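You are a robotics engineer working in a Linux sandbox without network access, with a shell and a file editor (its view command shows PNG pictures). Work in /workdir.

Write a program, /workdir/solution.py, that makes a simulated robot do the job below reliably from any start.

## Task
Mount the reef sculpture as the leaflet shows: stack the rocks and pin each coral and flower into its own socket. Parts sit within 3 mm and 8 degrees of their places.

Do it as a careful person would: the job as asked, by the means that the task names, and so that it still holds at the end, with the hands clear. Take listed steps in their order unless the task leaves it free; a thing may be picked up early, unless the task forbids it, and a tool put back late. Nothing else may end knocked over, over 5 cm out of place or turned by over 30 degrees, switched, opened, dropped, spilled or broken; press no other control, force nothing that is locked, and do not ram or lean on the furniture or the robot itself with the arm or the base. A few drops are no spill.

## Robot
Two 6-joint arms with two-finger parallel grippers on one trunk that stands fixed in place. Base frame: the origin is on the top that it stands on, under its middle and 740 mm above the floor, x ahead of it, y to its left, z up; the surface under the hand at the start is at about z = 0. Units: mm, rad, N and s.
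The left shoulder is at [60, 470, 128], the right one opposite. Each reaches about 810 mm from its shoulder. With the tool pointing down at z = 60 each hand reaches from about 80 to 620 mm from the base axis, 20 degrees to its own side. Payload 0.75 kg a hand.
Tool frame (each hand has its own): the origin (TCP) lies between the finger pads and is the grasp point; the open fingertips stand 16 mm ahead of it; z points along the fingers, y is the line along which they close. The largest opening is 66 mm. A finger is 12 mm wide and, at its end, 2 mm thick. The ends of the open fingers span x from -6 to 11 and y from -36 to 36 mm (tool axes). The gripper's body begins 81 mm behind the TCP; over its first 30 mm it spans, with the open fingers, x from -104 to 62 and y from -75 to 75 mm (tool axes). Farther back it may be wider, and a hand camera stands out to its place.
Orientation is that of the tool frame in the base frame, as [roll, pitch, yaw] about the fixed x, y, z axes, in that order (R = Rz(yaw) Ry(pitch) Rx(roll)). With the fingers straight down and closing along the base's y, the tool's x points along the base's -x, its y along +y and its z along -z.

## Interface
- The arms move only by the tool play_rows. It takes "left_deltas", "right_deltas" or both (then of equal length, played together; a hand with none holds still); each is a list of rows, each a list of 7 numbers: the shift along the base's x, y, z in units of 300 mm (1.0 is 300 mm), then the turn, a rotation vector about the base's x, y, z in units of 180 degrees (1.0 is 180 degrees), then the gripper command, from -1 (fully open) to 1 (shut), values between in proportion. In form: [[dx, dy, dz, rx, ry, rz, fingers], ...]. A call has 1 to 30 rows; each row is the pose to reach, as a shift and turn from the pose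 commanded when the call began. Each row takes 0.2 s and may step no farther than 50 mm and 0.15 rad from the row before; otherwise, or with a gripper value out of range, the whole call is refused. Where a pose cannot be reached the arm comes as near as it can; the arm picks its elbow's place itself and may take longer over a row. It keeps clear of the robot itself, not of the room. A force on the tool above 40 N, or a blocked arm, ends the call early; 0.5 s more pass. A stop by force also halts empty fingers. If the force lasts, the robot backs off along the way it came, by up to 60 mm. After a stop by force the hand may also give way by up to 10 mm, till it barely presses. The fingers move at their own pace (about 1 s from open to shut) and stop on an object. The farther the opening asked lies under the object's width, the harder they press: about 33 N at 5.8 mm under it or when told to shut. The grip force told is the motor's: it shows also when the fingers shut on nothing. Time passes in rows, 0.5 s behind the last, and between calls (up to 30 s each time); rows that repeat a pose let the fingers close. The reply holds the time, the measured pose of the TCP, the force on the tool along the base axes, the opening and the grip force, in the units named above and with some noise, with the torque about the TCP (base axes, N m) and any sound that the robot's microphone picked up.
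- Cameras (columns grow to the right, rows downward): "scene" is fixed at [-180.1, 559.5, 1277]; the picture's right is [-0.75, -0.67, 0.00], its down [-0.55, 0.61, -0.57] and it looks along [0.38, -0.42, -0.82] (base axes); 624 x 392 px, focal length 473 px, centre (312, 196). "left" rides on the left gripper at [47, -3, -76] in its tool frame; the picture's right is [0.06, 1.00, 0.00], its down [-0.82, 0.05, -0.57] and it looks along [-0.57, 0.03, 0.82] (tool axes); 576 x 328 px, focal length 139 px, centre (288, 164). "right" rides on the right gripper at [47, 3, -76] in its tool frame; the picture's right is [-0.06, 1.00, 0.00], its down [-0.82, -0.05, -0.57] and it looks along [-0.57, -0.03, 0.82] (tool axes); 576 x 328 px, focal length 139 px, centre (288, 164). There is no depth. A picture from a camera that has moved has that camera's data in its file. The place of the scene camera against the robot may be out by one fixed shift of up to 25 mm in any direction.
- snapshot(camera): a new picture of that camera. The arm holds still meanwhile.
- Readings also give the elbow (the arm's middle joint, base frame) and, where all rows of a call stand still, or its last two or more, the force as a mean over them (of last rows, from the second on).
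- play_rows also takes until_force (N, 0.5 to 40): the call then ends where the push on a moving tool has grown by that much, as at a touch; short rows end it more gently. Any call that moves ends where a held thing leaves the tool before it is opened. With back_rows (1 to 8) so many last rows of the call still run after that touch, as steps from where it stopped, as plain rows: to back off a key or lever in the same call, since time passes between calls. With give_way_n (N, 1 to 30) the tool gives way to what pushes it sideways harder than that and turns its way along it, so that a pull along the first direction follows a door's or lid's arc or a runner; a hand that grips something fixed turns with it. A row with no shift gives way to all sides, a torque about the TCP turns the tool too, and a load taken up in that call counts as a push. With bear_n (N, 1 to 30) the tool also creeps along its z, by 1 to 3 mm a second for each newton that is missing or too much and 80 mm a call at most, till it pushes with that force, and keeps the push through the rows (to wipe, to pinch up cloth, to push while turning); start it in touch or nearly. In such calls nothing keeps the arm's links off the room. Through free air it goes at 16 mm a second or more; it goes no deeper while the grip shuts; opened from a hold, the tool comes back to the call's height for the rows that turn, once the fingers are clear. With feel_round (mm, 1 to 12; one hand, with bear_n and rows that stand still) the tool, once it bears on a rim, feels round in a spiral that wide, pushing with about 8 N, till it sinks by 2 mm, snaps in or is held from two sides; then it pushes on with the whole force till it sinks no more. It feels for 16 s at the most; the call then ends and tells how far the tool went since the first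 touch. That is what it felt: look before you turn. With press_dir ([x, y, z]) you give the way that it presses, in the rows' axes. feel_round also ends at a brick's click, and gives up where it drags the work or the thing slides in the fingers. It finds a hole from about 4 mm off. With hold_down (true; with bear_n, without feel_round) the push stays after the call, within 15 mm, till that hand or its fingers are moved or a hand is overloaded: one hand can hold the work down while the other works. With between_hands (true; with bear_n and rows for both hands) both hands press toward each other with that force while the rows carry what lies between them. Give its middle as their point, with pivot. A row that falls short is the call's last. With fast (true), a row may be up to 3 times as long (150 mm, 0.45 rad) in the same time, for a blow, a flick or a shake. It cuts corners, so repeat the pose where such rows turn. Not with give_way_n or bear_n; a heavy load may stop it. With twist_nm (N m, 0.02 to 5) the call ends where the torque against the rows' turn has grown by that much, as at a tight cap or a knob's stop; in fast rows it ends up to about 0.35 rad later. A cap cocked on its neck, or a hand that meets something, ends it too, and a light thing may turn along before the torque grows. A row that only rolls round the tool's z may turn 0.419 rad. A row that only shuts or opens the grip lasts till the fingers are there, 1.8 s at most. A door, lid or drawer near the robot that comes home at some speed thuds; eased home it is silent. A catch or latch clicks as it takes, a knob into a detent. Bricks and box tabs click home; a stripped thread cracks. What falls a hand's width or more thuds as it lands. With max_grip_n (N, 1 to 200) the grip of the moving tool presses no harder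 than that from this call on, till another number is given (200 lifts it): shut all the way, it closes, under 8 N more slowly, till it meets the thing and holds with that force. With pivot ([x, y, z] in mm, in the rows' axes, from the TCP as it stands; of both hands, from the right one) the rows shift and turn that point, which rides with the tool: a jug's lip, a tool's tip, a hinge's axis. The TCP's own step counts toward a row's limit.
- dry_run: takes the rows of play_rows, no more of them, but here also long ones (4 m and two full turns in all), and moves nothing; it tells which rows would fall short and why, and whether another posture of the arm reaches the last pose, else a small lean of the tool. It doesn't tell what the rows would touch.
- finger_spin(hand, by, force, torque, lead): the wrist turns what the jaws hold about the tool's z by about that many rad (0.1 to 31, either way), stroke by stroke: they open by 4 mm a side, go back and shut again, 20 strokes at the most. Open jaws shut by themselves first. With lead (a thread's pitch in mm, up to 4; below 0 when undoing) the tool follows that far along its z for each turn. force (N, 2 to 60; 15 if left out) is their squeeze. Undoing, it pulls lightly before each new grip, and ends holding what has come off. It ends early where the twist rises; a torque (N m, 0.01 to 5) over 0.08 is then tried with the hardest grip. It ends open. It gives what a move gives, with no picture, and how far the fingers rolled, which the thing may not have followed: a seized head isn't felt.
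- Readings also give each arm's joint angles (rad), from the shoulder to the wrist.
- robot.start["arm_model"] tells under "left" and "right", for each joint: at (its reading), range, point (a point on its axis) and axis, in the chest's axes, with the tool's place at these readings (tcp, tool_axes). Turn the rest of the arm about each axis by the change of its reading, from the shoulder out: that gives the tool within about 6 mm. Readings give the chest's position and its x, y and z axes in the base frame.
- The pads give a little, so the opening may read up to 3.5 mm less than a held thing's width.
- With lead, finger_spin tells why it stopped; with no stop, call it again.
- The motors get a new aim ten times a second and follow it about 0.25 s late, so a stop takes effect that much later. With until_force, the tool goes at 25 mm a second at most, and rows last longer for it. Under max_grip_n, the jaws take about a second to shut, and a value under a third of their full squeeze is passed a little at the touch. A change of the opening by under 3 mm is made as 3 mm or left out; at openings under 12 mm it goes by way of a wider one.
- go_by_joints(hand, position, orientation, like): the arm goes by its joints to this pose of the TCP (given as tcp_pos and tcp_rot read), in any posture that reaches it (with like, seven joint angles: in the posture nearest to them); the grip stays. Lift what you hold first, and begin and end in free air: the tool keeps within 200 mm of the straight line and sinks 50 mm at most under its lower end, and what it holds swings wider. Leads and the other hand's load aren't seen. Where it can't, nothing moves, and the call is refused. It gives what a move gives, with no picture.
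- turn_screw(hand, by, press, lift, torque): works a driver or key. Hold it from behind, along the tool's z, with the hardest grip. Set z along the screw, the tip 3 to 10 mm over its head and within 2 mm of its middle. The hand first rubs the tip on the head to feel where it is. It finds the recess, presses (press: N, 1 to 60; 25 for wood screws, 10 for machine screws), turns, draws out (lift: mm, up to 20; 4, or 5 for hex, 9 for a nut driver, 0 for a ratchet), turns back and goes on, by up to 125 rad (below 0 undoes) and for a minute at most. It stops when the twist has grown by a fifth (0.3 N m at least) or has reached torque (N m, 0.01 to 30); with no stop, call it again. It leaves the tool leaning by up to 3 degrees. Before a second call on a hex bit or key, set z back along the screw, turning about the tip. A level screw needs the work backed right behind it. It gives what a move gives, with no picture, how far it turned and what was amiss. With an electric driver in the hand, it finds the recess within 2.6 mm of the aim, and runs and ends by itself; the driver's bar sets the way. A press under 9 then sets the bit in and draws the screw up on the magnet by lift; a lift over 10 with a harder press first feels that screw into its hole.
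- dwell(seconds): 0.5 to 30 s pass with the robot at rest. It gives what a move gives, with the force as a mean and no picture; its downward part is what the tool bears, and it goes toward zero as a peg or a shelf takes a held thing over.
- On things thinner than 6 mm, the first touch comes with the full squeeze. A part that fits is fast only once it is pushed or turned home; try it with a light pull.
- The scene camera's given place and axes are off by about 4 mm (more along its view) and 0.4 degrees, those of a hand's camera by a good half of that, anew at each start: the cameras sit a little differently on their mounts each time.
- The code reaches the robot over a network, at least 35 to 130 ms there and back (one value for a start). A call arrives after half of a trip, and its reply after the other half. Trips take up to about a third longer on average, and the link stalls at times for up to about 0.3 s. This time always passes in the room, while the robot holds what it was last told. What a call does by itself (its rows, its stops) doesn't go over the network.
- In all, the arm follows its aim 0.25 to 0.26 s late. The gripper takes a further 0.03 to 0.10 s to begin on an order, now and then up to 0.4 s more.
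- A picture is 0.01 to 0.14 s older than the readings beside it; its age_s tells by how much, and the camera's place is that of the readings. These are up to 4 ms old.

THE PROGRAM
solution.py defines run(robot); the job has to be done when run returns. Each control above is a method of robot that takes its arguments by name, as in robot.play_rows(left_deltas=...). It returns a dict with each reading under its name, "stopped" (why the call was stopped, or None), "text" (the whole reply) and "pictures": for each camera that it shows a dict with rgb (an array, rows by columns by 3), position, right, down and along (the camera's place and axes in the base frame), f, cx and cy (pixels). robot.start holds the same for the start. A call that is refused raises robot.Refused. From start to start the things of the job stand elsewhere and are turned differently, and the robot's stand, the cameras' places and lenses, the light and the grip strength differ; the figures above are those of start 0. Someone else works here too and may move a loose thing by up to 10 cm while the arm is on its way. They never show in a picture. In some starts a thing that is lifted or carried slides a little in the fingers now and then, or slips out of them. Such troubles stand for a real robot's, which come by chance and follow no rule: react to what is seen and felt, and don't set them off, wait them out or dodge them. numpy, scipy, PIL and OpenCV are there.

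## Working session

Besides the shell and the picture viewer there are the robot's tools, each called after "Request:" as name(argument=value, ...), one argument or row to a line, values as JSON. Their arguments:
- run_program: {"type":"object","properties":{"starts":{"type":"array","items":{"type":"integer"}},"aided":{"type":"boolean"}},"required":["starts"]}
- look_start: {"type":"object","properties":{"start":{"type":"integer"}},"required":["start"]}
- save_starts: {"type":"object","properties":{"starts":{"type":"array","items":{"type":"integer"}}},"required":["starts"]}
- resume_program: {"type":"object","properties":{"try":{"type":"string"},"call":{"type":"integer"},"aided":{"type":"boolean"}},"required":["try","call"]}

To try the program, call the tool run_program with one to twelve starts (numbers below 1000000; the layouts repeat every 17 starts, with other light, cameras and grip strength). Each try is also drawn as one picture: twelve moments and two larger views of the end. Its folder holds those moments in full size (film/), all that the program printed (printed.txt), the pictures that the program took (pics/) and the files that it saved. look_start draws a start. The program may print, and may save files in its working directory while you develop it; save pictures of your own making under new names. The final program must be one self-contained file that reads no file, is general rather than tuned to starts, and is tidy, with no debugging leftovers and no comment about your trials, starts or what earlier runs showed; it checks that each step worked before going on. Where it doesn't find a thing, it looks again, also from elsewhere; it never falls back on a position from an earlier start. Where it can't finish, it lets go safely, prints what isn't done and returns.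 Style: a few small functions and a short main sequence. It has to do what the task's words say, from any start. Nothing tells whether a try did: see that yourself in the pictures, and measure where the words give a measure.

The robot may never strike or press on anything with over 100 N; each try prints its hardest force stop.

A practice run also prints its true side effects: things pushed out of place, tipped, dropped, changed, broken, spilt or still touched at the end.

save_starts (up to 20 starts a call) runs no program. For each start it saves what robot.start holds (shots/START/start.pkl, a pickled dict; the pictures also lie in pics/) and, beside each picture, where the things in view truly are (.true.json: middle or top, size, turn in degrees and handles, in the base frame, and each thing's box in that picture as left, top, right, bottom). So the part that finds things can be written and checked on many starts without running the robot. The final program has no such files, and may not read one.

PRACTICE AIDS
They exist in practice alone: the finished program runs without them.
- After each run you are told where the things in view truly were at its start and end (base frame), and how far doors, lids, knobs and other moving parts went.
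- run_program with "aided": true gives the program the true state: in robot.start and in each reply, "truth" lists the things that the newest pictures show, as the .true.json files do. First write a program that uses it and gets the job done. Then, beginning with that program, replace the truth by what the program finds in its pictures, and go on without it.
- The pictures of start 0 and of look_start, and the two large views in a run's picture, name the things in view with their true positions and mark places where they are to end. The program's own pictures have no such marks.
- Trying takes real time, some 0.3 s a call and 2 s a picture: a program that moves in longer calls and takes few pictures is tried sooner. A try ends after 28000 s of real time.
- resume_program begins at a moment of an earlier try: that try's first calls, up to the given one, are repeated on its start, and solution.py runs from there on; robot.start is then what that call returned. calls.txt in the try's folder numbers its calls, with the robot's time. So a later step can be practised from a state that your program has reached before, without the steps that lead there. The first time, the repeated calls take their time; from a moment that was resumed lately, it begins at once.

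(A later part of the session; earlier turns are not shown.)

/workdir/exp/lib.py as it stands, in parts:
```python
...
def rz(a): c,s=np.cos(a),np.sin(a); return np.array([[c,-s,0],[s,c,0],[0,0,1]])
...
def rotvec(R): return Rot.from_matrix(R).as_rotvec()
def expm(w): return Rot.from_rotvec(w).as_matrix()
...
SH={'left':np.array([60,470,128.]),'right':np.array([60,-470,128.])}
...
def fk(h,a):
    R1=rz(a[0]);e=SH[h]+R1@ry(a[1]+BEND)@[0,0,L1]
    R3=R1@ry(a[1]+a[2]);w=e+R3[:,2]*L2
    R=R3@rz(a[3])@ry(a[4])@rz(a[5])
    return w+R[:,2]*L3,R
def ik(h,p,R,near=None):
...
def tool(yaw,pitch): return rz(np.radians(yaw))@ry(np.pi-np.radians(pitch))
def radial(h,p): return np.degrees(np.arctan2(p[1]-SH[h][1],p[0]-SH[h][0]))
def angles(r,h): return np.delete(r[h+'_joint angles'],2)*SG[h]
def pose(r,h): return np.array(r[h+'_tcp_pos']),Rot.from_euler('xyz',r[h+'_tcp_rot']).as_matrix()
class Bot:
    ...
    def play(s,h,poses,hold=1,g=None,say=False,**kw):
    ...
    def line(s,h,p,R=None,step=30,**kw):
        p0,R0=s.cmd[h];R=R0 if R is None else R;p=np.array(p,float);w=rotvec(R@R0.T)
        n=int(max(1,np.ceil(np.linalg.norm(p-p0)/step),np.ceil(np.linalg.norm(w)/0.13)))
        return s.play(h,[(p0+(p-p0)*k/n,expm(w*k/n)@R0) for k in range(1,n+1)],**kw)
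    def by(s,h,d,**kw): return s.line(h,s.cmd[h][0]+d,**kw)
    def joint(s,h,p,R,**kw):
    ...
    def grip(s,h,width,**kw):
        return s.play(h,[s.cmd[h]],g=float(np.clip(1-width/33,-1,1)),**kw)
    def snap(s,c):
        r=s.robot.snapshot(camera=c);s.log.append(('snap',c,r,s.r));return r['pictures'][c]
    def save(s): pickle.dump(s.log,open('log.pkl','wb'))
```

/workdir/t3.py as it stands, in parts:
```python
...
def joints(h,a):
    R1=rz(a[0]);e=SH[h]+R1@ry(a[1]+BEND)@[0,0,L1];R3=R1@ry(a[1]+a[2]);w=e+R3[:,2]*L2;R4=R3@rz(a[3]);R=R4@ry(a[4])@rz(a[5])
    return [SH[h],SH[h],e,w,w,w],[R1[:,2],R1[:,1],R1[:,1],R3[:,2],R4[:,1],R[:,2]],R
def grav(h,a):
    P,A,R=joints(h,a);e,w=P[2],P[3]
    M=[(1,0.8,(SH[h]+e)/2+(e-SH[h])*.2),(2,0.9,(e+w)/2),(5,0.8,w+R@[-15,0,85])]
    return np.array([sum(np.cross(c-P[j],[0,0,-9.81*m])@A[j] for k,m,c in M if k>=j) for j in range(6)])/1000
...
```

```bash
cd /workdir; cat runs/004_start3/out.txt | sed 's/  */ /g' | cut -c1-150
```

```text
arr 7.1 cmd [0. 0. 0.] meas [-2.01 -2.04 3.8 ] [ 0.5 -0.24 0.13] dq [ -9.44 -12.95 3.36 28. 6.86 -31. ] F [0.58 0.02 1.3 ]
dwell 8.2 cmd [0. 0. 0.] meas [-2.01 -2.04 3.4 ] [ 0.5 -0.24 0.13] dq [ -9.44 -12.95 5.36 28. 5.86 -31. ] F [ 0.77 -0.42 2.54]
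dwell 9.4 cmd [0. 0. 0.] meas [-2.26 -1.85 2.9 ] [ 0.5 -0.12 0.13] dq [ -9.44 -12.95 5.36 28. 5.86 -31. ] F [ 0.61 -0.63 2.24]
dwell 10.5 cmd [0. 0. 0.] meas [-2.4 -1.82 2.6 ] [ 0.4 -0.12 0.18] dq [ -9.44 -12.95 7.36 28. 3.86 -31. ] F [ 0.81 -0.41 1.87]
[ 283.9 -129.7 147.1]
[ 283.9 -129.7 147.1]
[ 283.9 -129.8 147. ]
step0 11.7 cmd [2. 0. 0.] meas [-2.51 -2.01 -0.4 ] [0.4 0.28 0.18] dq [ -9.44 -11.78 15.63 28. 1.42 -30. ] F [-4.05 -0.75 0.9 ]
step0 12.6 cmd [4. 0. 0.] meas [-2.28 -1.62 -2.9 ] [0.41 0.56 0.12] dq [ -9.44 -10.6 21.94 26. -1.07 -30. ] F [-5.44 -1.55 -0.2 ]
step0 13.4 cmd [6. 0. 0.] meas [-0.23 -1.83 -3.9 ] [0.41 0.56 0.12] dq [ -7.44 -9.44 23.29 26. -1.58 -30. ] F [-6.49 0.4 -0.5 ]
step0 14.3 cmd [8. 0. 0.] meas [ 1.71 -1.51 -3.7 ] [0.41 0.56 0.12] dq [ -7.44 -10.27 22.67 26. -1.13 -30. ] F [-5.5 -0.75 -0.2 ]
step0 15.1 cmd [10. 0. 0.] meas [ 3.93 -1.6 -3.4 ] [0.41 0.56 0.12] dq [ -7.44 -10.11 23.1 26. -1.72 -30. ] F [-5.25 -0.58 -1.1 ]
step0 15.9 cmd [12. 0. 0.] meas [ 5.73 -1.61 -3.1 ] [0.41 0.56 0.12] dq [ -7.44 -10.95 20.56 26. 0.66 -28. ] F [-5.16 -0.16 0.4 ]
step0 16.8 cmd [10. 0. 0.] meas [ 5.82 -1.56 -3. ] [0.41 0.56 0.12] dq [ -7.44 -3.11 12.1 26. 3.28 -30. ] F [-2.71 0.85 0.2 ]
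step0 17.6 cmd [8. 0. 0.] meas [ 5.95 -1.59 -2.9 ] [0.41 0.56 0.12] dq [ -7.44 2.73 3.67 26. 3.87 -30. ] F [ 3.13 -0.57 0.1 ]
step0 18.4 cmd [6. 0. 0.] meas [ 5.54 -1.14 -3.9 ] [0.41 0.56 0.12] dq [ -7.44 8.56 -0.71 26. 5.42 -30. ] F [4.94 0.14 1.1 ]
step0 19.3 cmd [4. 0. 0.] meas [ 3.46 -1.43 -6.6 ] [0.41 0.91 0.12] dq [ -7.44 12.4 -1.06 28. 3.93 -30. ] F [ 5.66 -0.23 0.1 ]
step0 20.1 cmd [2. 0. 0.] meas [ 0.91 -1.2 -8.6 ] [0.41 1.08 0.17] dq [ -7.44 14.22 2.63 28. 1.42 -30. ] F [ 5.72 0.41 -0.4 ]
step0 21.0 cmd [0. 0. 0.] meas [-1.01 -1.38 -7.6 ] [0.41 1.02 0.23] dq [ -7.44 13.05 1.36 28. 3.86 -31. ] F [ 6.93 -0.7 -1.7 ]
step0 21.8 cmd [-2. -0. 0.] meas [-2.73 -1.32 -7.6 ] [0.41 1.02 0.23] dq [ -7.44 13.87 -0.88 28. 6.28 -31. ] F [ 5.79 -1.7 -0.6 ]
step0 22.6 cmd [-4. -0. 0.] meas [-4.58 -1.22 -7.3 ] [0.41 1.02 0.23] dq [ -7.44 14.7 -2.08 28. 6.66 -31. ] F [ 5.29 -0.58 -0.3 ]
step0 23.5 cmd [-6. -0. 0.] meas [-6.8 -1.13 -7.6 ] [0.41 1.02 0.23] dq [ -7.44 15.52 -0.25 28. 4. -31. ] F [ 5.91 0.3 -0.5 ]
step1 25.3 cmd [0. 2. 0.] meas [-4.94 -0.5 -5.1 ] [0.31 0.79 0.17] dq [-10.76 -3.96 17.38 30.65 1.84 -36.26] F [-4.25 -0.64 -1.2 ]
step1 26.2 cmd [0. 4. 0.] meas [-5.02 0.89 -4.8 ] [0.41 0.79 0.23] dq [-13.07 -4.01 15.45 32.3 1.77 -39.52] F [-2.31 -1.76 -0.5 ]
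step1 27.0 cmd [0. 6. 0.] meas [-4.95 2.97 -4.7 ] [0.36 0.79 0.31] dq [-11.38 -4.09 15.56 31.94 -0.34 -39.78] F [-2.61 -0.76 0.5 ]
step1 27.9 cmd [0. 8. 0.] meas [-4.83 4.96 -4.4 ] [0.36 0.74 0.31] dq [-11.7 -4.2 15.71 29.58 -0.49 -38.03] F [-3.58 -0.56 -1.3 ]
step1 28.7 cmd [ 0. 10. 0.] meas [-4.84 6.99 -4.3 ] [0.31 0.74 0.17] dq [-11.01 -4.34 15.91 30.21 -0.69 -37.27] F [-3.14 -1.23 -0.7 ]
step1 29.6 cmd [ 0. 12. 0.] meas [-4.66 9.98 -4.2 ] [0.36 0.68 0.31] dq [ -9.32 -4.51 15.15 27.83 1.07 -33.5 ] F [-4.39 -1.33 -0.8 ]
step1 30.4 cmd [ 0. 10. 0.] meas [-4.6 10.26 -4.1 ] [0.41 0.68 0.23] dq [ -4.01 -4.34 14.91 24.21 1.31 -25.27] F [-1.27 0.48 0.7 ]
step1 31.2 cmd [0. 8. 0.] meas [-4.46 10.59 -3.9 ] [0.5 0.68 0.41] dq [ 1.3 -4.2 14.71 23.58 1.51 -22.03] F [-2.91 0.6 0.2 ]
step1 32.1 cmd [0. 6. 0.] meas [-4.5 7.93 -3.9 ] [0.5 0.68 0.41] dq [ -0.38 -2.09 14.56 24.94 1.66 -25.78] F [-2.66 0.4 0.3 ]
step1 32.9 cmd [0. 4. 0.] meas [-4.32 6.02 -4. ] [0.5 0.68 0.41] dq [ -1.07 -2.01 14.45 25.3 1.77 -23.52] F [-0.97 0.2 -0.6 ]
step1 33.8 cmd [0. 2. 0.] meas [-4.27 4.49 -4.2 ] [0.59 0.68 0.36] dq [ 1.24 -1.96 14.38 23.65 1.84 -22.26] F [-0.91 1.2 -1.1 ]
step1 34.6 cmd [0. 0. 0.] meas [-4.09 3.3 -4.1 ] [0.59 0.68 0.36] dq [ 2.56 -1.95 14.36 23. 1.86 -19. ] F [-1.5 0.45 -0.5 ]
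step1 35.4 cmd [-0. -2. 0.] meas [-4.18 0.72 -4. ] [0.5 0.68 0.41] dq [ 0.87 -1.96 12.38 23.35 1.84 -22.74] F [-0.22 0.33 0.3 ]
step1 36.3 cmd [-0. -4. 0.] meas [-3.92 -1.86 -3.9 ] [0.5 0.68 0.41] dq [ -0.82 -2.01 12.45 24.7 1.77 -24.48] F [0.17 0.83 0.1 ]
step1 37.1 cmd [-0. -6. 0.] meas [-4.07 -3.64 -4.1 ] [0.59 0.74 0.36] dq [ -0.5 -2.09 12.56 25.06 1.66 -23.22] F [-1.11 0.23 -1. ]
step2 39.0 cmd [0. 0. 2.] meas [-4.4 -3.14 -4.2 ] [0.31 0.79 0.28] dq [-11.44 1.09 15.57 31. -0.39 -38. ] F [-1.56 -0.55 -2.9 ]
step2 39.9 cmd [0. 0. 4.] meas [-5.03 -1.64 -4.7 ] [0.36 1.08 0.31] dq [ -9.44 4.1 18.83 28. -1.65 -33. ] F [-0.25 -0.89 -2.2 ]
step2 40.7 cmd [0. 0. 6.] meas [-5.67 -1.58 -4.6 ] [0.31 1.42 0.28] dq [ -9.44 7.06 18.13 26. 1.08 -33. ] F [-0.95 -0.38 -3.3 ]
step2 41.6 cmd [0. 0. 8.] meas [-6.42 -1.71 -4.2 ] [0.31 1.6 0.28] dq [ -9.44 9.99 21.47 26. -2.19 -33. ] F [-2.39 -0.74 -2.9 ]
step2 42.4 cmd [ 0. 0. 10.] meas [-6.64 -1.74 -3.9 ] [0.31 1.83 0.28] dq [ -9.44 10.88 21.86 26. -3.47 -31. ] F [-0.03 -0.14 -4. ]
step2 43.2 cmd [ 0. 0. 12.] meas [-5.81 -1.55 -2. ] [0.31 1.83 0.28] dq [ -9.44 13.74 20.29 26. -0.75 -31. ] F [ 0.05 -0.8 -3.4 ]
step2 44.1 cmd [ 0. 0. 10.] meas [-5.22 -1.52 -1. ] [0.31 1.6 0.28] dq [ -9.44 8.88 16.86 26. 3.53 -31. ] F [ 0.3 -1. -1.8]
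step2 44.9 cmd [0. 0. 8.] meas [-4.42 -1.47 0. ] [0.31 1.31 0.28] dq [ -7.44 5.99 11.47 26. 4.81 -31. ] F [-0.28 0.06 -1. ]
step2 45.8 cmd [0. 0. 6.] meas [-3.25 -1.42 0.7 ] [0.31 0.91 0.28] dq [ -7.44 3.06 8.13 26. 4.08 -33. ] F [ 1.58 -0.76 -0.1 ]
step2 46.6 cmd [0. 0. 4.] meas [-2.67 -1.4 1.1 ] [0.31 0.68 0.28] dq [ -7.44 0.1 4.83 26. 7.35 -33. ] F [ 1.94 -0.04 1.3 ]
step2 47.4 cmd [0. 0. 2.] meas [-1.73 -1.38 1.5 ] [0.31 0.28 0.28] dq [ -7.44 -2.91 3.57 28. 7.61 -33. ] F [ 1.85 -0.81 0.5 ]
step2 48.3 cmd [0. 0. 0.] meas [-0.84 -1.27 2.1 ] [0.31 0.05 0.28] dq [ -7.44 -5.95 0.36 28. 5.86 -33. ] F [ 1.65 -1.78 1.9 ]
step2 49.1 cmd [ 0. 0. -2.] meas [-1.2 -1.27 1. ] [ 0.36 -0.18 0.43] dq [ -7.44 -9.03 2.19 28. 5.11 -33. ] F [ 0.13 -1.11 2.7 ]
step2 50.0 cmd [ 0. 0. -4.] meas [-1.45 -1.07 -1.1 ] [ 0.36 -0.18 0.43] dq [ -7.44 -10.15 2.06 28. 4.36 -33. ] F [ 0.99 -0.78 2.8 ]
step2 50.8 cmd [ 0. 0. -6.] meas [-1.59 -1.04 -3.3 ] [ 0.36 -0.18 0.43] dq [ -7.44 -9.3 4.97 28. 3.6 -33. ] F [ 1.05 -0.51 2.5 ]
arr 53.7 cmd [0. 0. 0.] meas [-6.92 -2.76 -8.3 ] [0.41 1.31 0.34] dq [-11.44 0.05 22.36 35. 1.86 -42. ] F [-2.5 -1.29 -2.6 ]
```

```bash
cd /workdir; cat > t6.py <<'EOF'
from t3 import *
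for run in ('003_start0','003_start3'):
    log=pickle.load(open(f'runs/{run}/log.pkl','rb'))
    for h in SH:
        E=[];Gs=[];T=[];M=[]
        for e in log:
            if e[0]=='move' and e[1]==h and h+'_mean force' in e[3]:
                r=e[3];p,R=pose(r,h);a=ik(h,p,R,angles(r,h));c=ik(h,*e[2],a)
                if abs(a[4])<0.3: continue
                P,A,_=joints(h,a);J=np.array([np.r_[np.cross(A[j],p-P[j])/1000,A[j]] for j in range(6)]).T
                T.append(J.T@np.r_[r[h+'_mean force'],r[h+'_wrist_torque']]);E.append(a-c);Gs.append(grav(h,a));M.append(np.linalg.inv(J))
        E=np.array(E);T=np.array(T);Gs=np.array(Gs);M=np.array(M)
        def f(x): return ((E-M@x[:6]/1000-T*x[6:12]/1000-(Gs*x[12:18]+[0,x[18],x[19],0,0,0])/1000)*1000).ravel()
        r=least_squares(lambda x:np.r_[f(x),x[12:]*.1],np.zeros(20),loss='soft_l1');x=r.x
        print(run,h,'offset',x[:6],'mrad/Nm',x[6:12],'grav',x[12:20],'rms',f(x).reshape(-1,6).std(0),'maxT',np.percentile(abs(T),85,axis=0))
EOF
python3 t6.py
```

```text
003_start0 left offset [ -0.04  -1.15   4.14 -10.66  -9.51  -1.68] mrad/Nm [ 7.79 -3.91  5.59 -6.76 -0.59 49.49] grav [  0.     2.16   2.96 -38.1    0.27  -3.02   3.55   3.12] rms [ 4.97 12.13 10.19  6.43  6.26  6.89] maxT [0.34 0.97 1.98 0.16 1.57 0.06]
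003_start0 right offset [-0.36 -0.61  0.39  4.56  3.16  5.01] mrad/Nm [  4.28 -12.66   4.67  -8.89  -0.58  66.75] grav [ -0.     3.02   6.37 -55.28   1.17   9.88  -8.53 -19.08] rms [ 4.75 11.56  8.97  5.27  8.69  8.41] maxT [0.31 0.69 2.02 0.15 1.53 0.08]
003_start3 left offset [  0.23  -2.59   6.32 -13.08   9.49 -13.22] mrad/Nm [  3.69 -17.37   6.91  -0.75  -3.44 115.14] grav [ -0.     2.96  -0.44 -36.66  -8.84   0.37 -11.92  20.55] rms [ 7.61 13.15  7.35  9.06 10.11 10.35] maxT [0.28 0.68 1.97 0.17 1.29 0.06]
003_start3 right offset [-1.14 -1.25  1.46  4.93  8.06  7.35] mrad/Nm [  5.87 -17.24   5.1   -7.03  -1.97  87.95] grav [ -0.     4.17  -5.52 -49.02  -4.41   7.18 -12.48  25.2 ] rms [ 5.04 12.83  7.68  4.82  8.37  6.36] maxT [0.39 0.99 2.28 0.13 1.74 0.07]
```

```bash
cd /workdir; cat > exp/lib2.py <<'EOF'
CAL3={'right':(np.radians([0.62,0.54,-0.04,-2.1,-0.92,-2.45]),np.array([-5.04,0.56,1.89])),
      'left':(np.radians([-1.18,0.02,0.02,3.99,-0.85,6.15]),np.array([-3.9,-4.27,1.03]))}
HALF=np.array([5,10,9.5,0,2,0])/1000
class Fine(Bot):
    def __init__(s,robot,cal):
        super().__init__(robot);s.cal=cal;s.op={h:np.zeros(3) for h in SH};s.oR={h:np.eye(3) for h in SH};s.dir={h:np.zeros(6) for h in SH}
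    def a(s,h): return ik(h,*pose(s.r,h),angles(s.r,h))
    def true(s,h):
        p,R=fk(h,s.a(h)+s.cal[h][0]);return p+s.cal[h][1],R
    def goal(s,h,p,R): return ik(h,p-s.cal[h][1],R,s.a(h))-s.cal[h][0]
    def order(s,h,a):
        p,R=fk(h,a);return p+s.op[h],s.oR[h]@R
    def go(s,h,p,R,**kw): return s.joint(h,*s.order(h,s.goal(h,np.array(p,float),R)),**kw)
    def creep(s,h,p,R,step=4,learn=True,tag='',hold=1,**kw):
        p=np.array(p,float);a0=s.a(h);a1=s.goal(h,p,R);d=a1-a0
        s.dir[h]=dr=np.where(abs(d)>0.0007,np.sign(d),0)
        p0,R0=s.true(h);n=int(np.ceil(np.linalg.norm(p-p0)/step))
        s.play(h,[s.order(h,s.goal(h,p0+(p-p0)*k/n,R)+dr*HALF) for k in range(0 if n>1 else 1,n+1)],hold=hold,**kw)
        q,Q=s.true(h);e=q-p;w=rotvec(Q@R.T)
        if learn: s.op[h]-=0.6*e;s.oR[h]=expm(-0.6*w)@s.oR[h]
        er=rz(np.radians(radial(h,p)))
        print(tag,'creep',s.r['time'],p,'e',er.T@e,np.degrees(er.T@w),'dir',dr[:3],'F',er.T@s.r.get(h+'_mean force',s.r[h+'_ft_force']),s.r[h+'_gripper_width'],s.r[h+'_grip_force'],*[l for l in s.r['text'].split('\n') if not l.startswith(('left','right','chest','time'))])
        return e,w
    def settle(s,h,p,R,tol=0.6,n=5,**kw):
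        for k in range(n):
            e,w=s.creep(h,p,R,**kw)
            if np.linalg.norm(e)<tol and np.linalg.norm(w)<0.008: break
SOCK=np.array([[111*np.sin(k*np.pi/5)*89.5/111,111*np.cos(k*np.pi/5)] for k in range(10)])
EOF
cat > exp/e4.py <<'EOF'
def run(robot):
    import sys;sys.stdout=open("out.txt","w",buffering=1)
    b=Fine(robot,CAL3)
    b.line('left',[300,470,230],tool(0,0))
    h='right';PAD=np.array([0.5,0,7])
    for name,xy,H,k,off in [('dahlia',(395,-240),38,3,0),('sponge',(395,-165),50,4,1.0),('lettuce',(320,-315),39,5,2.0),('lily',(320,-165),38,6,0)]:
        print('=====',name)
        gh=(22+H)/2
        c=np.array([*xy,7+gh]);R=tool(radial(h,c),35)
        b.go(h,c-R@PAD+[0,0,70],R,g=-0.5);b.go(h,c-R@PAD-R[:,2]*30,R);b.snap(h)
        b.creep(h,c-R@PAD-R[:,2]*15,R);b.settle(h,c-R@PAD,R);b.snap(h)
        b.grip(h,0,say=True);b.snap(h)
        p,Q=b.true(h);tip=Q.T@(np.array([*xy,7])-p);tip[1]=0;ax=Q.T@[0,0,1];print('tip',tip,ax)
        for dz in (4,8,14,24): b.creep(h,p+[0,0,dz],Q,learn=False,tag='lift')
        b.snap(h);b.by(h,[0,0,70])
        t=np.array([*(SOCK[k]+[350,60]),43]);R=tool(radial(h,t),0)@tool(0,0).T@rz(-np.radians(radial(h,c)))@Q
        t=t+rz(np.radians(radial(h,t)))@[0,off,0]
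        b.go(h,t-R@tip+[0,0,45],R);b.snap(h)
        b.creep(h,t-R@tip+[0,0,20],R);b.creep(h,t-R@tip+[0,0,10],R);b.settle(h,t-R@tip+[0,0,4],R);b.snap(h)
        for dz in (0,-4,-8,-13,-19):
            b.creep(h,t-R@tip+[0,0,dz],R,learn=False,tag='in');b.snap(h)
        b.creep(h,*b.true(h),learn=False) if 0 else None
        b.play(h,[b.order(h,b.a(h))]);b.grip(h,45,say=True);b.snap(h)
        p,R=b.true(h);b.creep(h,p-R[:,2]*25,R,learn=False,step=8);b.snap(h);b.by(h,[0,0,60])
    b.save()
EOF
cat exp/lib.py exp/lib2.py exp/e4.py > solution.py
```

```text
(no output)
```

Request:
run_program(
  starts=[3],
  aided=true,
)

```text
start 3: the program ran to its end; ended at 183 s after 173 calls; force stops 0; side effects: none; picture: runs/005_start3/film.png
truly, at the start (base frame, mm): reef base middle [350.0, 60.0, 27.0], turned -90.0 degrees; middle rock middle [445.0, 350.0, 46.0], turned -84.0 degrees; peak rock middle [245.0, 285.0, 39.0], turned -90.0 degrees; pinned rose middle [70.0, -265.0, 17.0], turned 145.0 degrees; pinned tube sponge middle [245.0, 435.0, 32.0], turned 51.0 degrees; pinned dahlia middle [395.0, -240.0, 26.0], turned 114.0 degrees; pinned branch coral middle [372.0, 493.0, 20.0], turned -8.0 degrees; pinned lettuce coral middle [490.0, -373.0, 20.0], turned -129.0 degrees; pinned rose middle [529.0, -194.0, 17.0], turned 97.0 degrees; pinned tube sponge middle [395.0, -165.0, 32.0], turned 67.0 degrees; pinned dahlia middle [325.0, 285.0, 26.0], turned 4.0 degrees; pinned lettuce coral middle [245.0, 360.0, 27.0], turned 98.0 degrees; pinned branch coral middle [478.0, -443.0, 20.0], turned 107.0 degrees; pinned lettuce coral middle [320.0, -315.0, 27.0], turned 20.0 degrees; pinned rose middle [189.0, -247.0, 17.0], turned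 -55.0 degrees; pinned branch coral middle [302.0, 587.0, 20.0], turned -41.0 degrees
truly, at the end (base frame, mm): reef base middle [350.0, 60.0, 27.0], turned -90.0 degrees; middle rock middle [445.0, 350.0, 46.0], turned -84.0 degrees; peak rock middle [245.0, 285.0, 39.0], turned -90.0 degrees; pinned rose middle [70.0, -265.0, 17.0], turned 145.0 degrees; pinned tube sponge middle [245.0, 435.0, 32.0], turned 51.0 degrees; pinned dahlia middle [436.0, 26.0, 48.0], turned 129.0 degrees; pinned branch coral middle [372.0, 493.0, 20.0], turned -8.0 degrees; pinned lettuce coral middle [490.0, -373.0, 20.0], turned -129.0 degrees; pinned rose middle [529.0, -194.0, 17.0], turned 97.0 degrees; pinned tube sponge middle [403.0, -30.0, 54.0], turned 76.0 degrees; pinned dahlia middle [325.0, 285.0, 26.0], turned 4.0 degrees; pinned lettuce coral middle [245.0, 360.0, 27.0], turned 98.0 degrees; pinned branch coral middle [478.0, -443.0, 20.0], turned 107.0 degrees; pinned lettuce coral middle [350.0, -51.0, 49.0], turned 41.0 degrees; pinned branch coral middle [302.0, 587.0, 20.0], turned -41.0 degrees; pinned dahlia middle [603.0, -270.0, 19.0], turned 73.0 degrees
```

```bash
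cd /workdir; cat runs/005_start3/out.txt | sed 's/  */ /g' | cut -c1-190
```

```text
===== dahlia
 creep 9.1 [ 384.93 -246.91 55.31] e [-4.12 2.34 -1.03] [0.53 0.46 0.5 ] dir [ 1. 1. -1.] F [-3.16 0.35 1.5 ] 50.0 0.1
 creep 11.1 [ 392.03 -242.04 43.02] e [-2.47 1.74 -0.9 ] [0.15 0.26 0.62] dir [ 1. 1. -1.] F [-5.23 1.04 0. ] 50.0 0.1
 creep 12.2 [ 392.03 -242.04 43.02] e [-0.61 -0.22 -0.95] [-0.06 0.08 -0.02] dir [ 0. 1. -1.] F [-4.05 -0.25 1.2 ] 50.0 0.1
 creep 13.2 [ 392.03 -242.04 43.02] e [ 0.03 -0.02 0.84] [ 0.13 -0.28 0.02] dir [ 0. -1. -1.] F [-0.75 0.15 -3.5 ] 50.0 0.0
 creep 14.2 [ 392.03 -242.04 43.02] e [ 0.21 -0.8 0.25] [-0.18 -0.14 0.14] dir [ 1. 1. -1.] F [-3.85 -1.36 2.4 ] 50.0 0.1
 creep 15.3 [ 392.03 -242.04 43.02] e [ 0.15 -0.89 0.25] [-0.18 -0.14 0.14] dir [1. 0. 0.] F [ 0.53 -0.12 -0.8 ] 50.0 0.0
 right t 16.8 p [ 396.5 -246.8 42.7] err [-3.63 -2.95 -1.1 ] [0.33 0.62 0.26] F [0.51, 0.53, -0.26] w 31.9 33.0
tip [16.77 0. 31.87] [-0.57 0. -0.82]
lift creep 18.0 [ 391.5 -242.68 46.75] e [-0.54 -0.27 0.31] [ 0.02 0.27 -0.3 ] dir [ 0. -1. -1.] F [-1.23 1.21 -3.6 ] 31.9 33.2
lift creep 19.1 [ 391.5 -242.68 50.75] e [ 0.01 -1.09 -0.96] [ 0.13 -0.03 -0.72] dir [-1. -1. -1.] F [-0.2 1.47 -3.5 ] 31.9 32.8
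lift creep 20.5 [ 391.5 -242.68 56.75] e [-0.18 -0.62 -0.4 ] [ 0.43 0.17 -0.72] dir [ 0. -1. -1.] F [ 0.4 0.94 -4.3 ] 31.9 33.3
lift creep 22.2 [ 391.5 -242.68 66.75] e [ 0.28 -0.33 -0.73] [ 0.39 0.35 -0.5 ] dir [ 1. -1. -1.] F [-0.61 0.17 -4.3 ] 31.9 33.2
 creep 28.2 [432.58 22.1 98.75] e [-0.49 -1.27 -8.98] [ 0.2 0.64 -0.08] dir [1. 1. 1.] F [ 1.06 -0.58 2.3 ] 31.9 33.0
 creep 29.3 [432.58 22.1 88.75] e [ 0.36 -1.34 1.66] [-0.01 0.37 -0.08] dir [ 1. -1. 1.] F [ 1.28 -0.03 0.3 ] 31.9 32.7
 creep 30.7 [432.58 22.1 82.75] e [ 0.08 -0.74 -4.44] [ 0.19 0.18 -0.22] dir [1. 1. 1.] F [ 2.4 -0.19 1.5 ] 31.9 32.5
 creep 32.1 [432.58 22.1 82.75] e [ 0.7 -0.18 -2.49] [-0.14 0.19 -0.34] dir [ 1. -1. -1.] F [-1.72 -0.05 -2.3 ] 31.9 33.0
 creep 33.2 [432.58 22.1 82.75] e [-0.77 -1.64 -5.35] [ 0.29 0.23 -0.21] dir [-1. -1. 1.] F [ 9.46 -0.74 -1.5 ] 31.9 33.0
 creep 34.6 [432.58 22.1 82.75] e [ 0.79 0.63 -1.24] [-0.07 0.09 0.23] dir [ 1. -1. -1.] F [-0.86 -0.52 -3.2 ] 31.9 33.0
 creep 35.7 [432.58 22.1 82.75] e [-0.5 -0.11 -1.4 ] [-0.24 0.22 0.11] dir [-1. -1. 1.] F [ 8.68 0.8 -1.4 ] 31.9 33.3
in creep 36.9 [432.58 22.1 78.75] e [-0.22 0.18 1.98] [ 0.16 -0.16 -0.04] dir [-1. 1. 1.] F [3.52 0.66 1.7 ] 31.9 33.1
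in creep 38.5 [432.58 22.1 74.75] e [-0.36 -0.22 4.02] [ 0.06 -0.34 -0.31] dir [0. 1. 1.] F [-0.16 -0.62 1. ] 31.9 32.8
in creep 40.3 [432.58 22.1 70.75] e [-0.32 -0.08 4.52] [ 0.05 -0.45 -0.28] dir [0. 1. 1.] F [ 2.06 -0.07 2. ] 31.9 33.5
in creep 42.0 [432.58 22.1 65.75] e [ 0.07 -0.06 6.03] [ 0.05 -0.62 -0.26] dir [0. 1. 1.] F [1.88 0.17 2.2 ] 31.9 32.2
in creep 44.0 [432.58 22.1 59.75] e [-0.21 0.52 7.95] [ 0.12 -0.98 -0.26] dir [0. 1. 1.] F [3.9 0.82 2.5 ] 31.9 33.3
 right t 46.5 p [436.3 16.8 66.1] err [ -3.32 -4.46 -17.77] [-1.06 1.44 0.46] F [3.88, 5.01, -1.72] w 44.9 0.1
 creep 48.4 [421.89 9.08 84.6 ] e [-0.95 -0.15 0.54] [ 0.01 -0.29 -0.04] dir [ 0. -1. 1.] F [ 8.32 -0.23 -0.9 ] 44.9 0.1
===== sponge
 creep 56.1 [ 385.97 -173.22 61.31] e [ 5.27 2.5 17.7 ] [ 0.65 -1.83 -0.08] dir [ 1. 1. -1.] F [0.99 0.05 2.3 ] 49.8 0.1
 creep 58.7 [ 392.33 -167.43 49.02] e [ 0.2 -0.65 5.55] [ 0.1 -0.69 -0.24] dir [-1. 1. -1.] F [1.02 0.83 2. ] 49.8 0.1
 creep 60.2 [ 392.33 -167.43 49.02] e [-1.87 0.31 -0.59] [-0.01 0.36 0.13] dir [ 1. 1. -1.] F [-0.83 -0.46 1.8 ] 49.8 0.1
 creep 61.2 [ 392.33 -167.43 49.02] e [-0.47 -0.46 -0.78] [-0.4 0.11 0.4 ] dir [ 0. 1. -1.] F [-1.41 -0.07 1.5 ] 49.8 0.0
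 creep 62.3 [ 392.33 -167.43 49.02] e [-0.82 -0.55 -0.47] [ 0.18 0.1 -0.47] dir [ 0. -1. -1.] F [ 2.09 0.81 -1.8 ] 49.8 0.1
 creep 63.3 [ 392.33 -167.43 49.02] e [-0.3 -0.51 -0.75] [-0.1 -0.05 -0.3 ] dir [ 0. 1. -1.] F [-2.37 -0.82 -0.3 ] 49.8 0.1
 right t 64.7 p [ 397.4 -171.8 48.5] err [-3.71 -3.34 -1. ] [0.34 0.47 0.3 ] F [-2.12, -2.34, 1.97] w 32.1 32.9
tip [20.23 0. 36.04] [-0.57 0. -0.82]
lift creep 65.9 [ 391.89 -167.61 52.13] e [-1.38 0.69 -0.52] [0.22 0.16 0.07] dir [ 0. -1. -1.] F [ 2.05 0.02 -2.3 ] 32.1 32.9
lift creep 67.3 [ 391.89 -167.61 56.13] e [-1.7 0.58 -2.11] [0.12 0.16 0.06] dir [ 0. -1. -1.] F [ 0.91 0.25 -3.3 ] 32.1 33.1
lift creep 69.0 [ 391.89 -167.61 62.13] e [-2.15 0.46 -2.62] [0.11 0.34 0.14] dir [ 0. -1. -1.] F [-1.03 0.94 -4.2 ] 32.1 33.2
lift creep 70.8 [ 391.89 -167.61 72.13] e [-1.77 0.28 -2.3 ] [-0.03 0.23 0.2 ] dir [ 0. -1. -1.] F [-1.34 -0.13 -3.5 ] 32.1 33.3
 creep 76.4 [399.36 -32.42 104.13] e [-2.88 0.07 -6.01] [-0.21 0.65 0.59] dir [1. 1. 1.] F [ 0.17 -0.88 2.9 ] 32.1 32.7
 creep 77.8 [399.36 -32.42 94.13] e [-2.78 0.44 -5.12] [0.08 0.96 0.22] dir [1. 1. 1.] F [-1.47 -0.38 1.4 ] 32.1 32.9
 creep 78.8 [399.36 -32.42 88.13] e [ 0.16 -0.33 0.25] [-0.08 -0.14 -0.19] dir [0. 1. 1.] F [ 0.69 -0.73 2.5 ] 32.1 33.6
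in creep 80.4 [399.36 -32.42 84.13] e [ 1.23 -0.54 0.75] [-0.08 -0.25 -0.17] dir [0. 1. 1.] F [0.72 0.05 2.8 ] 32.1 33.0
in creep 82.1 [399.36 -32.42 80.13] e [ 0.23 -0.22 0.35] [-0.06 -0.14 -0.15] dir [0. 1. 1.] F [0.86 0.03 2.4 ] 32.1 32.9
in creep 83.7 [399.36 -32.42 76.13] e [0.2 0.02 0.25] [-0.06 -0.25 -0.12] dir [0. 1. 1.] F [ 0.9 -0.19 1.6 ] 32.1 33.4
in creep 85.3 [399.36 -32.42 71.13] e [-0.38 -0.39 0.24] [ 0.08 0.13 -0.34] dir [-1. 1. 1.] F [0.3 0.1 1.6] 32.1 32.9
in creep 86.9 [399.36 -32.42 65.13] e [ 0.68 -0.08 5.44] [ 0.14 -0.38 -0.25] dir [0. 1. 1.] F [-1.87 -0.69 6.7 ] 32.1 33.0
 right t 89.3 p [406. -35.9 72.1] err [-2.9 -4.31 -8.2 ] [-0.37 0.98 0.51] F [-1.15, -1.37, -0.62] w 44.9 0.0
 creep 91.3 [391.47 -43.42 91.15] e [ 0.75 0.68 -1.44] [ 0.43 0.36 -0.13] dir [ 0. -1. 1.] F [ 6.1 1.44 -1.3 ] 44.9 0.1
===== lettuce
 creep 98.7 [ 309.51 -321.25 55.81] e [0.46 1.66 7.6 ] [ 0.6 -0.61 -0.33] dir [-1. 1. 1.] F [1.23 0.31 3.5 ] 50.0 0.0
 creep 100.9 [ 316.9 -316.85 43.52] e [1.76 1.33 4.22] [ 0.19 -0.34 -0.2 ] dir [-1. 1. -1.] F [-2.88 1.02 1.4 ] 50.0 0.1
 creep 102.4 [ 316.9 -316.85 43.52] e [-1.26 -0.16 0.75] [ 0.27 0.14 -0.02] dir [-1. 1. 1.] F [ 0.67 -0.63 2.1 ] 50.0 0.0
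 creep 103.4 [ 316.9 -316.85 43.52] e [0.28 0.71 0.62] [-0.22 -0.3 0.32] dir [ 1. 1. -1.] F [-3.55 1.07 0.1 ] 50.0 0.2
 creep 104.5 [ 316.9 -316.85 43.52] e [0.36 0.35 0.48] [ 0.18 -0.15 -0.05] dir [-1. 1. -1.] F [-4.2 0.76 -1.3 ] 50.0 0.1
 creep 105.7 [ 316.9 -316.85 43.52] e [ 0.55 -0.38 0.33] [-0.18 -0.14 -0.12] dir [0. 1. 0.] F [-0.34 -0.38 0.5 ] 50.0 0.1
 right t 107.1 p [ 320.3 -320.1 42.2] err [-3.57 -1.11 2.72] [0.66 0.08 0.28] F [-0.7, -0.25, 1.08] w 31.5 32.5
tip [17.08 0. 32.24] [-0.57 0. -0.82]
lift creep 108.3 [ 315.93 -316.65 47.22] e [-0.11 -0.44 1.58] [ 0.3 -0.19 -0.19] dir [ 0. -1. -1.] F [-0.55 1.03 -3.7 ] 31.5 32.8
lift creep 109.3 [ 315.93 -316.65 51.22] e [0.9 0.35 2.62] [ 0.03 -0.24 -0.1 ] dir [ 1. -1. -1.] F [-0.24 -1.96 -5.2 ] 31.5 32.9
lift creep 110.4 [ 315.93 -316.65 57.22] e [ 0.55 -0.36 1.68] [ 0.06 -0.17 0.19] dir [-1. -1. -1.] F [-0.5 -0.05 -3.9 ] 31.5 32.6
lift creep 112.0 [ 315.93 -316.65 67.22] e [-0.24 0.65 2.12] [ 0.09 -0.42 0.09] dir [ 1. -1. -1.] F [-0.43 -0.33 -4.7 ] 31.5 33.1
 creep 118.2 [345.91 -53.45 99.22] e [-1.08 -2.42 -6.09] [-0.03 0.91 0.4 ] dir [1. 1. 1.] F [ 0.71 -1.21 2.2 ] 31.5 32.6
 creep 119.7 [345.91 -53.45 89.22] e [-0.64 0.08 -3.38] [-0.26 0.27 0.04] dir [1. 1. 1.] F [ 0.92 -0.1 2.9 ] 31.5 33.0
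 creep 120.7 [345.91 -53.45 83.22] e [ 0.05 -0.94 -0.01] [ 0.25 0.05 -0.39] dir [-1. 1. 1.] F [1.15 0.79 2.2 ] 31.5 33.1
 creep 121.7 [345.91 -53.45 83.22] e [-0.09 0.31 -0.62] [ 0.15 0.07 -0.05] dir [1. 0. 1.] F [ 4.06 -0.97 0.9 ] 31.5 33.5
 creep 122.8 [345.91 -53.45 83.22] e [-0.68 -0.33 -0.57] [-0.16 0.2 -0.21] dir [ 0. -1. 0.] F [ 1.27 0.27 -2.1 ] 31.5 33.2
 creep 123.8 [345.91 -53.45 83.22] e [2.16 0.39 2.17] [ 0.12 -0.22 0.06] dir [-1. 0. -1.] F [-3.36 0.12 -0.9 ] 31.5 33.2
 creep 124.8 [345.91 -53.45 83.22] e [-0.29 0.05 -0.32] [0.1 0.02 0.09] dir [ 0. -1. 1.] F [ 5.41 -0.29 -1.1 ] 31.5 32.3
in creep 126.0 [345.91 -53.45 79.22] e [-1.19 0.04 -0.39] [-0.08 -0.03 0.1 ] dir [1. 1. 1.] F [0.71 0.73 1.7 ] 31.5 32.8
in creep 127.2 [345.91 -53.45 75.22] e [0.72 0.23 0.97] [ 0.15 -0.16 0.1 ] dir [ 0. 1. -1.] F [-3.99 -0.55 0.3 ] 31.5 32.3
in creep 128.8 [345.91 -53.45 71.22] e [-0.17 -0.88 0.8 ] [-0.07 -0.19 0.14] dir [1. 1. 1.] F [ 1.84 -0.56 3.1 ] 31.5 33.0
in creep 130.4 [345.91 -53.45 66.22] e [-0.16 -0.45 0.82] [-0.16 -0.41 0.23] dir [1. 1. 1.] F [ 2.67 -0.35 2.7 ] 31.5 33.1
in creep 132.0 [345.91 -53.45 60.22] e [ 1.28 -0.32 5.53] [-0.36 -0.69 0.29] dir [1. 1. 0.] F [-3.01 -1.09 5.5 ] 31.5 33.3
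 right t 134.4 p [352.2 -56.3 66.3] err [-2.85 -2.79 -5.6 ] [-0.1 0.97 0.48] F [0.72, 1.17, -0.24] w 44.5 0.2
 creep 136.4 [337.92 -64.3 85.79] e [-0.15 -0.85 -1.62] [-0.26 0.13 0. ] dir [ 0. -1. 1.] F [ 5.52 -0.1 -1.6 ] 44.5 0.0
===== lily
 creep 142.8 [ 312.08 -174.29 55.31] e [0.32 0.57 4.09] [ 0.15 -0.39 0.07] dir [ 1. 1. -1.] F [-3.76 0.87 1.7 ] 49.6 0.0
 creep 144.9 [ 317.66 -167.74 43.02] e [-0.53 -0.53 1.54] [-0.41 -0.23 0.21] dir [ 0. 1. -1.] F [-4.87 -1.53 0.1 ] 49.6 0.1
 creep 145.9 [ 317.66 -167.74 43.02] e [0.09 0.91 0.46] [0.24 0.07 0.11] dir [ 0. 1. -1.] F [-3.46 0.2 0.5 ] 49.6 0.0
 creep 147.0 [ 317.66 -167.74 43.02] e [-1.1 1.34 -1.24] [0.3 0.24 0.14] dir [0. 1. 1.] F [1.99 0.91 1.9 ] 49.6 0.0
 creep 148.0 [ 317.66 -167.74 43.02] e [ 0.33 -1.6 1.14] [-0.25 -0.25 -0.31] dir [ 0. -1. -1.] F [-0.51 -0.17 -1.9 ] 49.6 0.1
 creep 149.0 [ 317.66 -167.74 43.02] e [0.49 0.39 0.48] [ 0.23 -0.17 -0.1 ] dir [ 1. 1. -1.] F [-4.08 -0.46 2. ] 49.6 0.1
 right t 150.8 p [ 323.3 -170.6 43.1] err [-3.1 -5.21 -0.34] [0.28 0.43 0.44] F [-1.9, -2.32, 0.77] w 36.3 33.3
tip [18.43 0. 31.29] [-0.58 -0. -0.82]
lift creep 152.0 [ 317.38 -166.63 47.2 ] e [-0.12 -0.45 0.62] [-0.11 -0.11 -0.07] dir [ 0. -1. -1.] F [-0.52 -0.31 -5. ] 36.3 32.7
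lift creep 153.0 [ 317.38 -166.63 51.2 ] e [-0.23 -0.56 0.21] [-0.13 0.01 0.02] dir [ 0. -1. -1.] F [-0.73 -0.22 -3.8 ] 36.3 32.8
lift creep 154.5 [ 317.38 -166.63 57.2 ] e [ 0.18 -0.56 -0.11] [-0.25 0.14 0.31] dir [ 1. -1. -1.] F [-0.48 -0.67 -4.5 ] 36.3 33.1
lift creep 156.1 [ 317.38 -166.63 67.2 ] e [-0.48 -0.48 -0.18] [-0.28 0.13 0.15] dir [ 1. -1. -1.] F [-0.37 -0.18 -4.3 ] 36.3 32.8
 creep 161.9 [296.01 -32.39 99.2 ] e [-0.82 -1.81 -5.31] [-0.07 0.7 0.46] dir [1. 1. 1.] F [ 1.29 -1.12 2.5 ] 36.3 33.3
 creep 163.4 [296.01 -32.39 89.2 ] e [-0.18 -0.28 -1.34] [ 0.04 0.27 -0.1 ] dir [1. 1. 1.] F [ 0.81 -0.02 2.4 ] 36.3 32.8
 creep 164.8 [296.01 -32.39 83.2 ] e [-0.18 -0.78 -0.3 ] [-0.23 0.11 -0.14] dir [0. 1. 1.] F [1.28 0.58 3.3 ] 36.1 33.1
 creep 165.8 [296.01 -32.39 83.2 ] e [ 0.14 -0.91 -0.09] [-0.15 -0.13 -0.29] dir [0. 0. 0.] F [ 0.22 -1.25 -0.6 ] 36.1 33.1
 creep 166.9 [296.01 -32.39 83.2 ] e [0.68 0.12 0.88] [ 0.04 -0.03 -0.18] dir [ 0. 0. -1.] F [-3.22 0.08 -1.9 ] 36.1 33.0
 creep 167.9 [296.01 -32.39 83.2 ] e [-1.3 0.56 -1.92] [ 0.1 0.09 -0.02] dir [-1. 0. 1.] F [ 1. -0.6 -1. ] 36.1 33.4
 creep 169.0 [296.01 -32.39 83.2 ] e [0.98 0.67 1.62] [0.22 0.09 0.16] dir [-1. 0. -1.] F [-3.3 1.06 -1.9 ] 36.1 33.3
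in creep 170.5 [296.01 -32.39 79.2 ] e [-1.83 0.47 -0.13] [ 0.08 -0.18 0.28] dir [0. 1. 1.] F [1.34 1.52 2. ] 36.1 32.9
in creep 172.1 [296.01 -32.39 75.2 ] e [-0.49 0.83 -0.31] [-0.26 0.12 0.27] dir [ 1. 1. -1.] F [-5.66 -0.67 0.4 ] 36.1 33.2
in creep 173.3 [296.01 -32.39 71.2 ] e [0.38 0.99 4.01] [-0.12 -0.69 0.2 ] dir [-1. 1. 1.] F [-2.57 0.77 7.7 ] 36.1 33.0
in creep 175.1 [296.01 -32.39 66.2 ] e [-0.19 1.13 0.29] [-0.01 -0.18 0.14] dir [-1. 1. 1.] F [0.82 1.01 2.6 ] 36.1 33.1
in creep 176.7 [296.01 -32.39 60.2 ] e [0.06 1.37 5.31] [-0.03 -0.59 0.16] dir [-1. 1. 1.] F [-5.55 1.66 12.3 ] 36.1 33.4
 right t 179.1 p [300.8 -35.2 66.4] err [-2.1 -3.59 -5.18] [-0.2 1. 0.17] F [0.34, 1.34, 0.41] w 45.1 0.1
 creep 181.1 [287.49 -44.35 85.87] e [ 0.68 -0.66 -0.25] [-0.19 0.03 0.34] dir [-1. -1. 1.] F [ 5.51 -0.34 -2. ] 45.1 0.1
```

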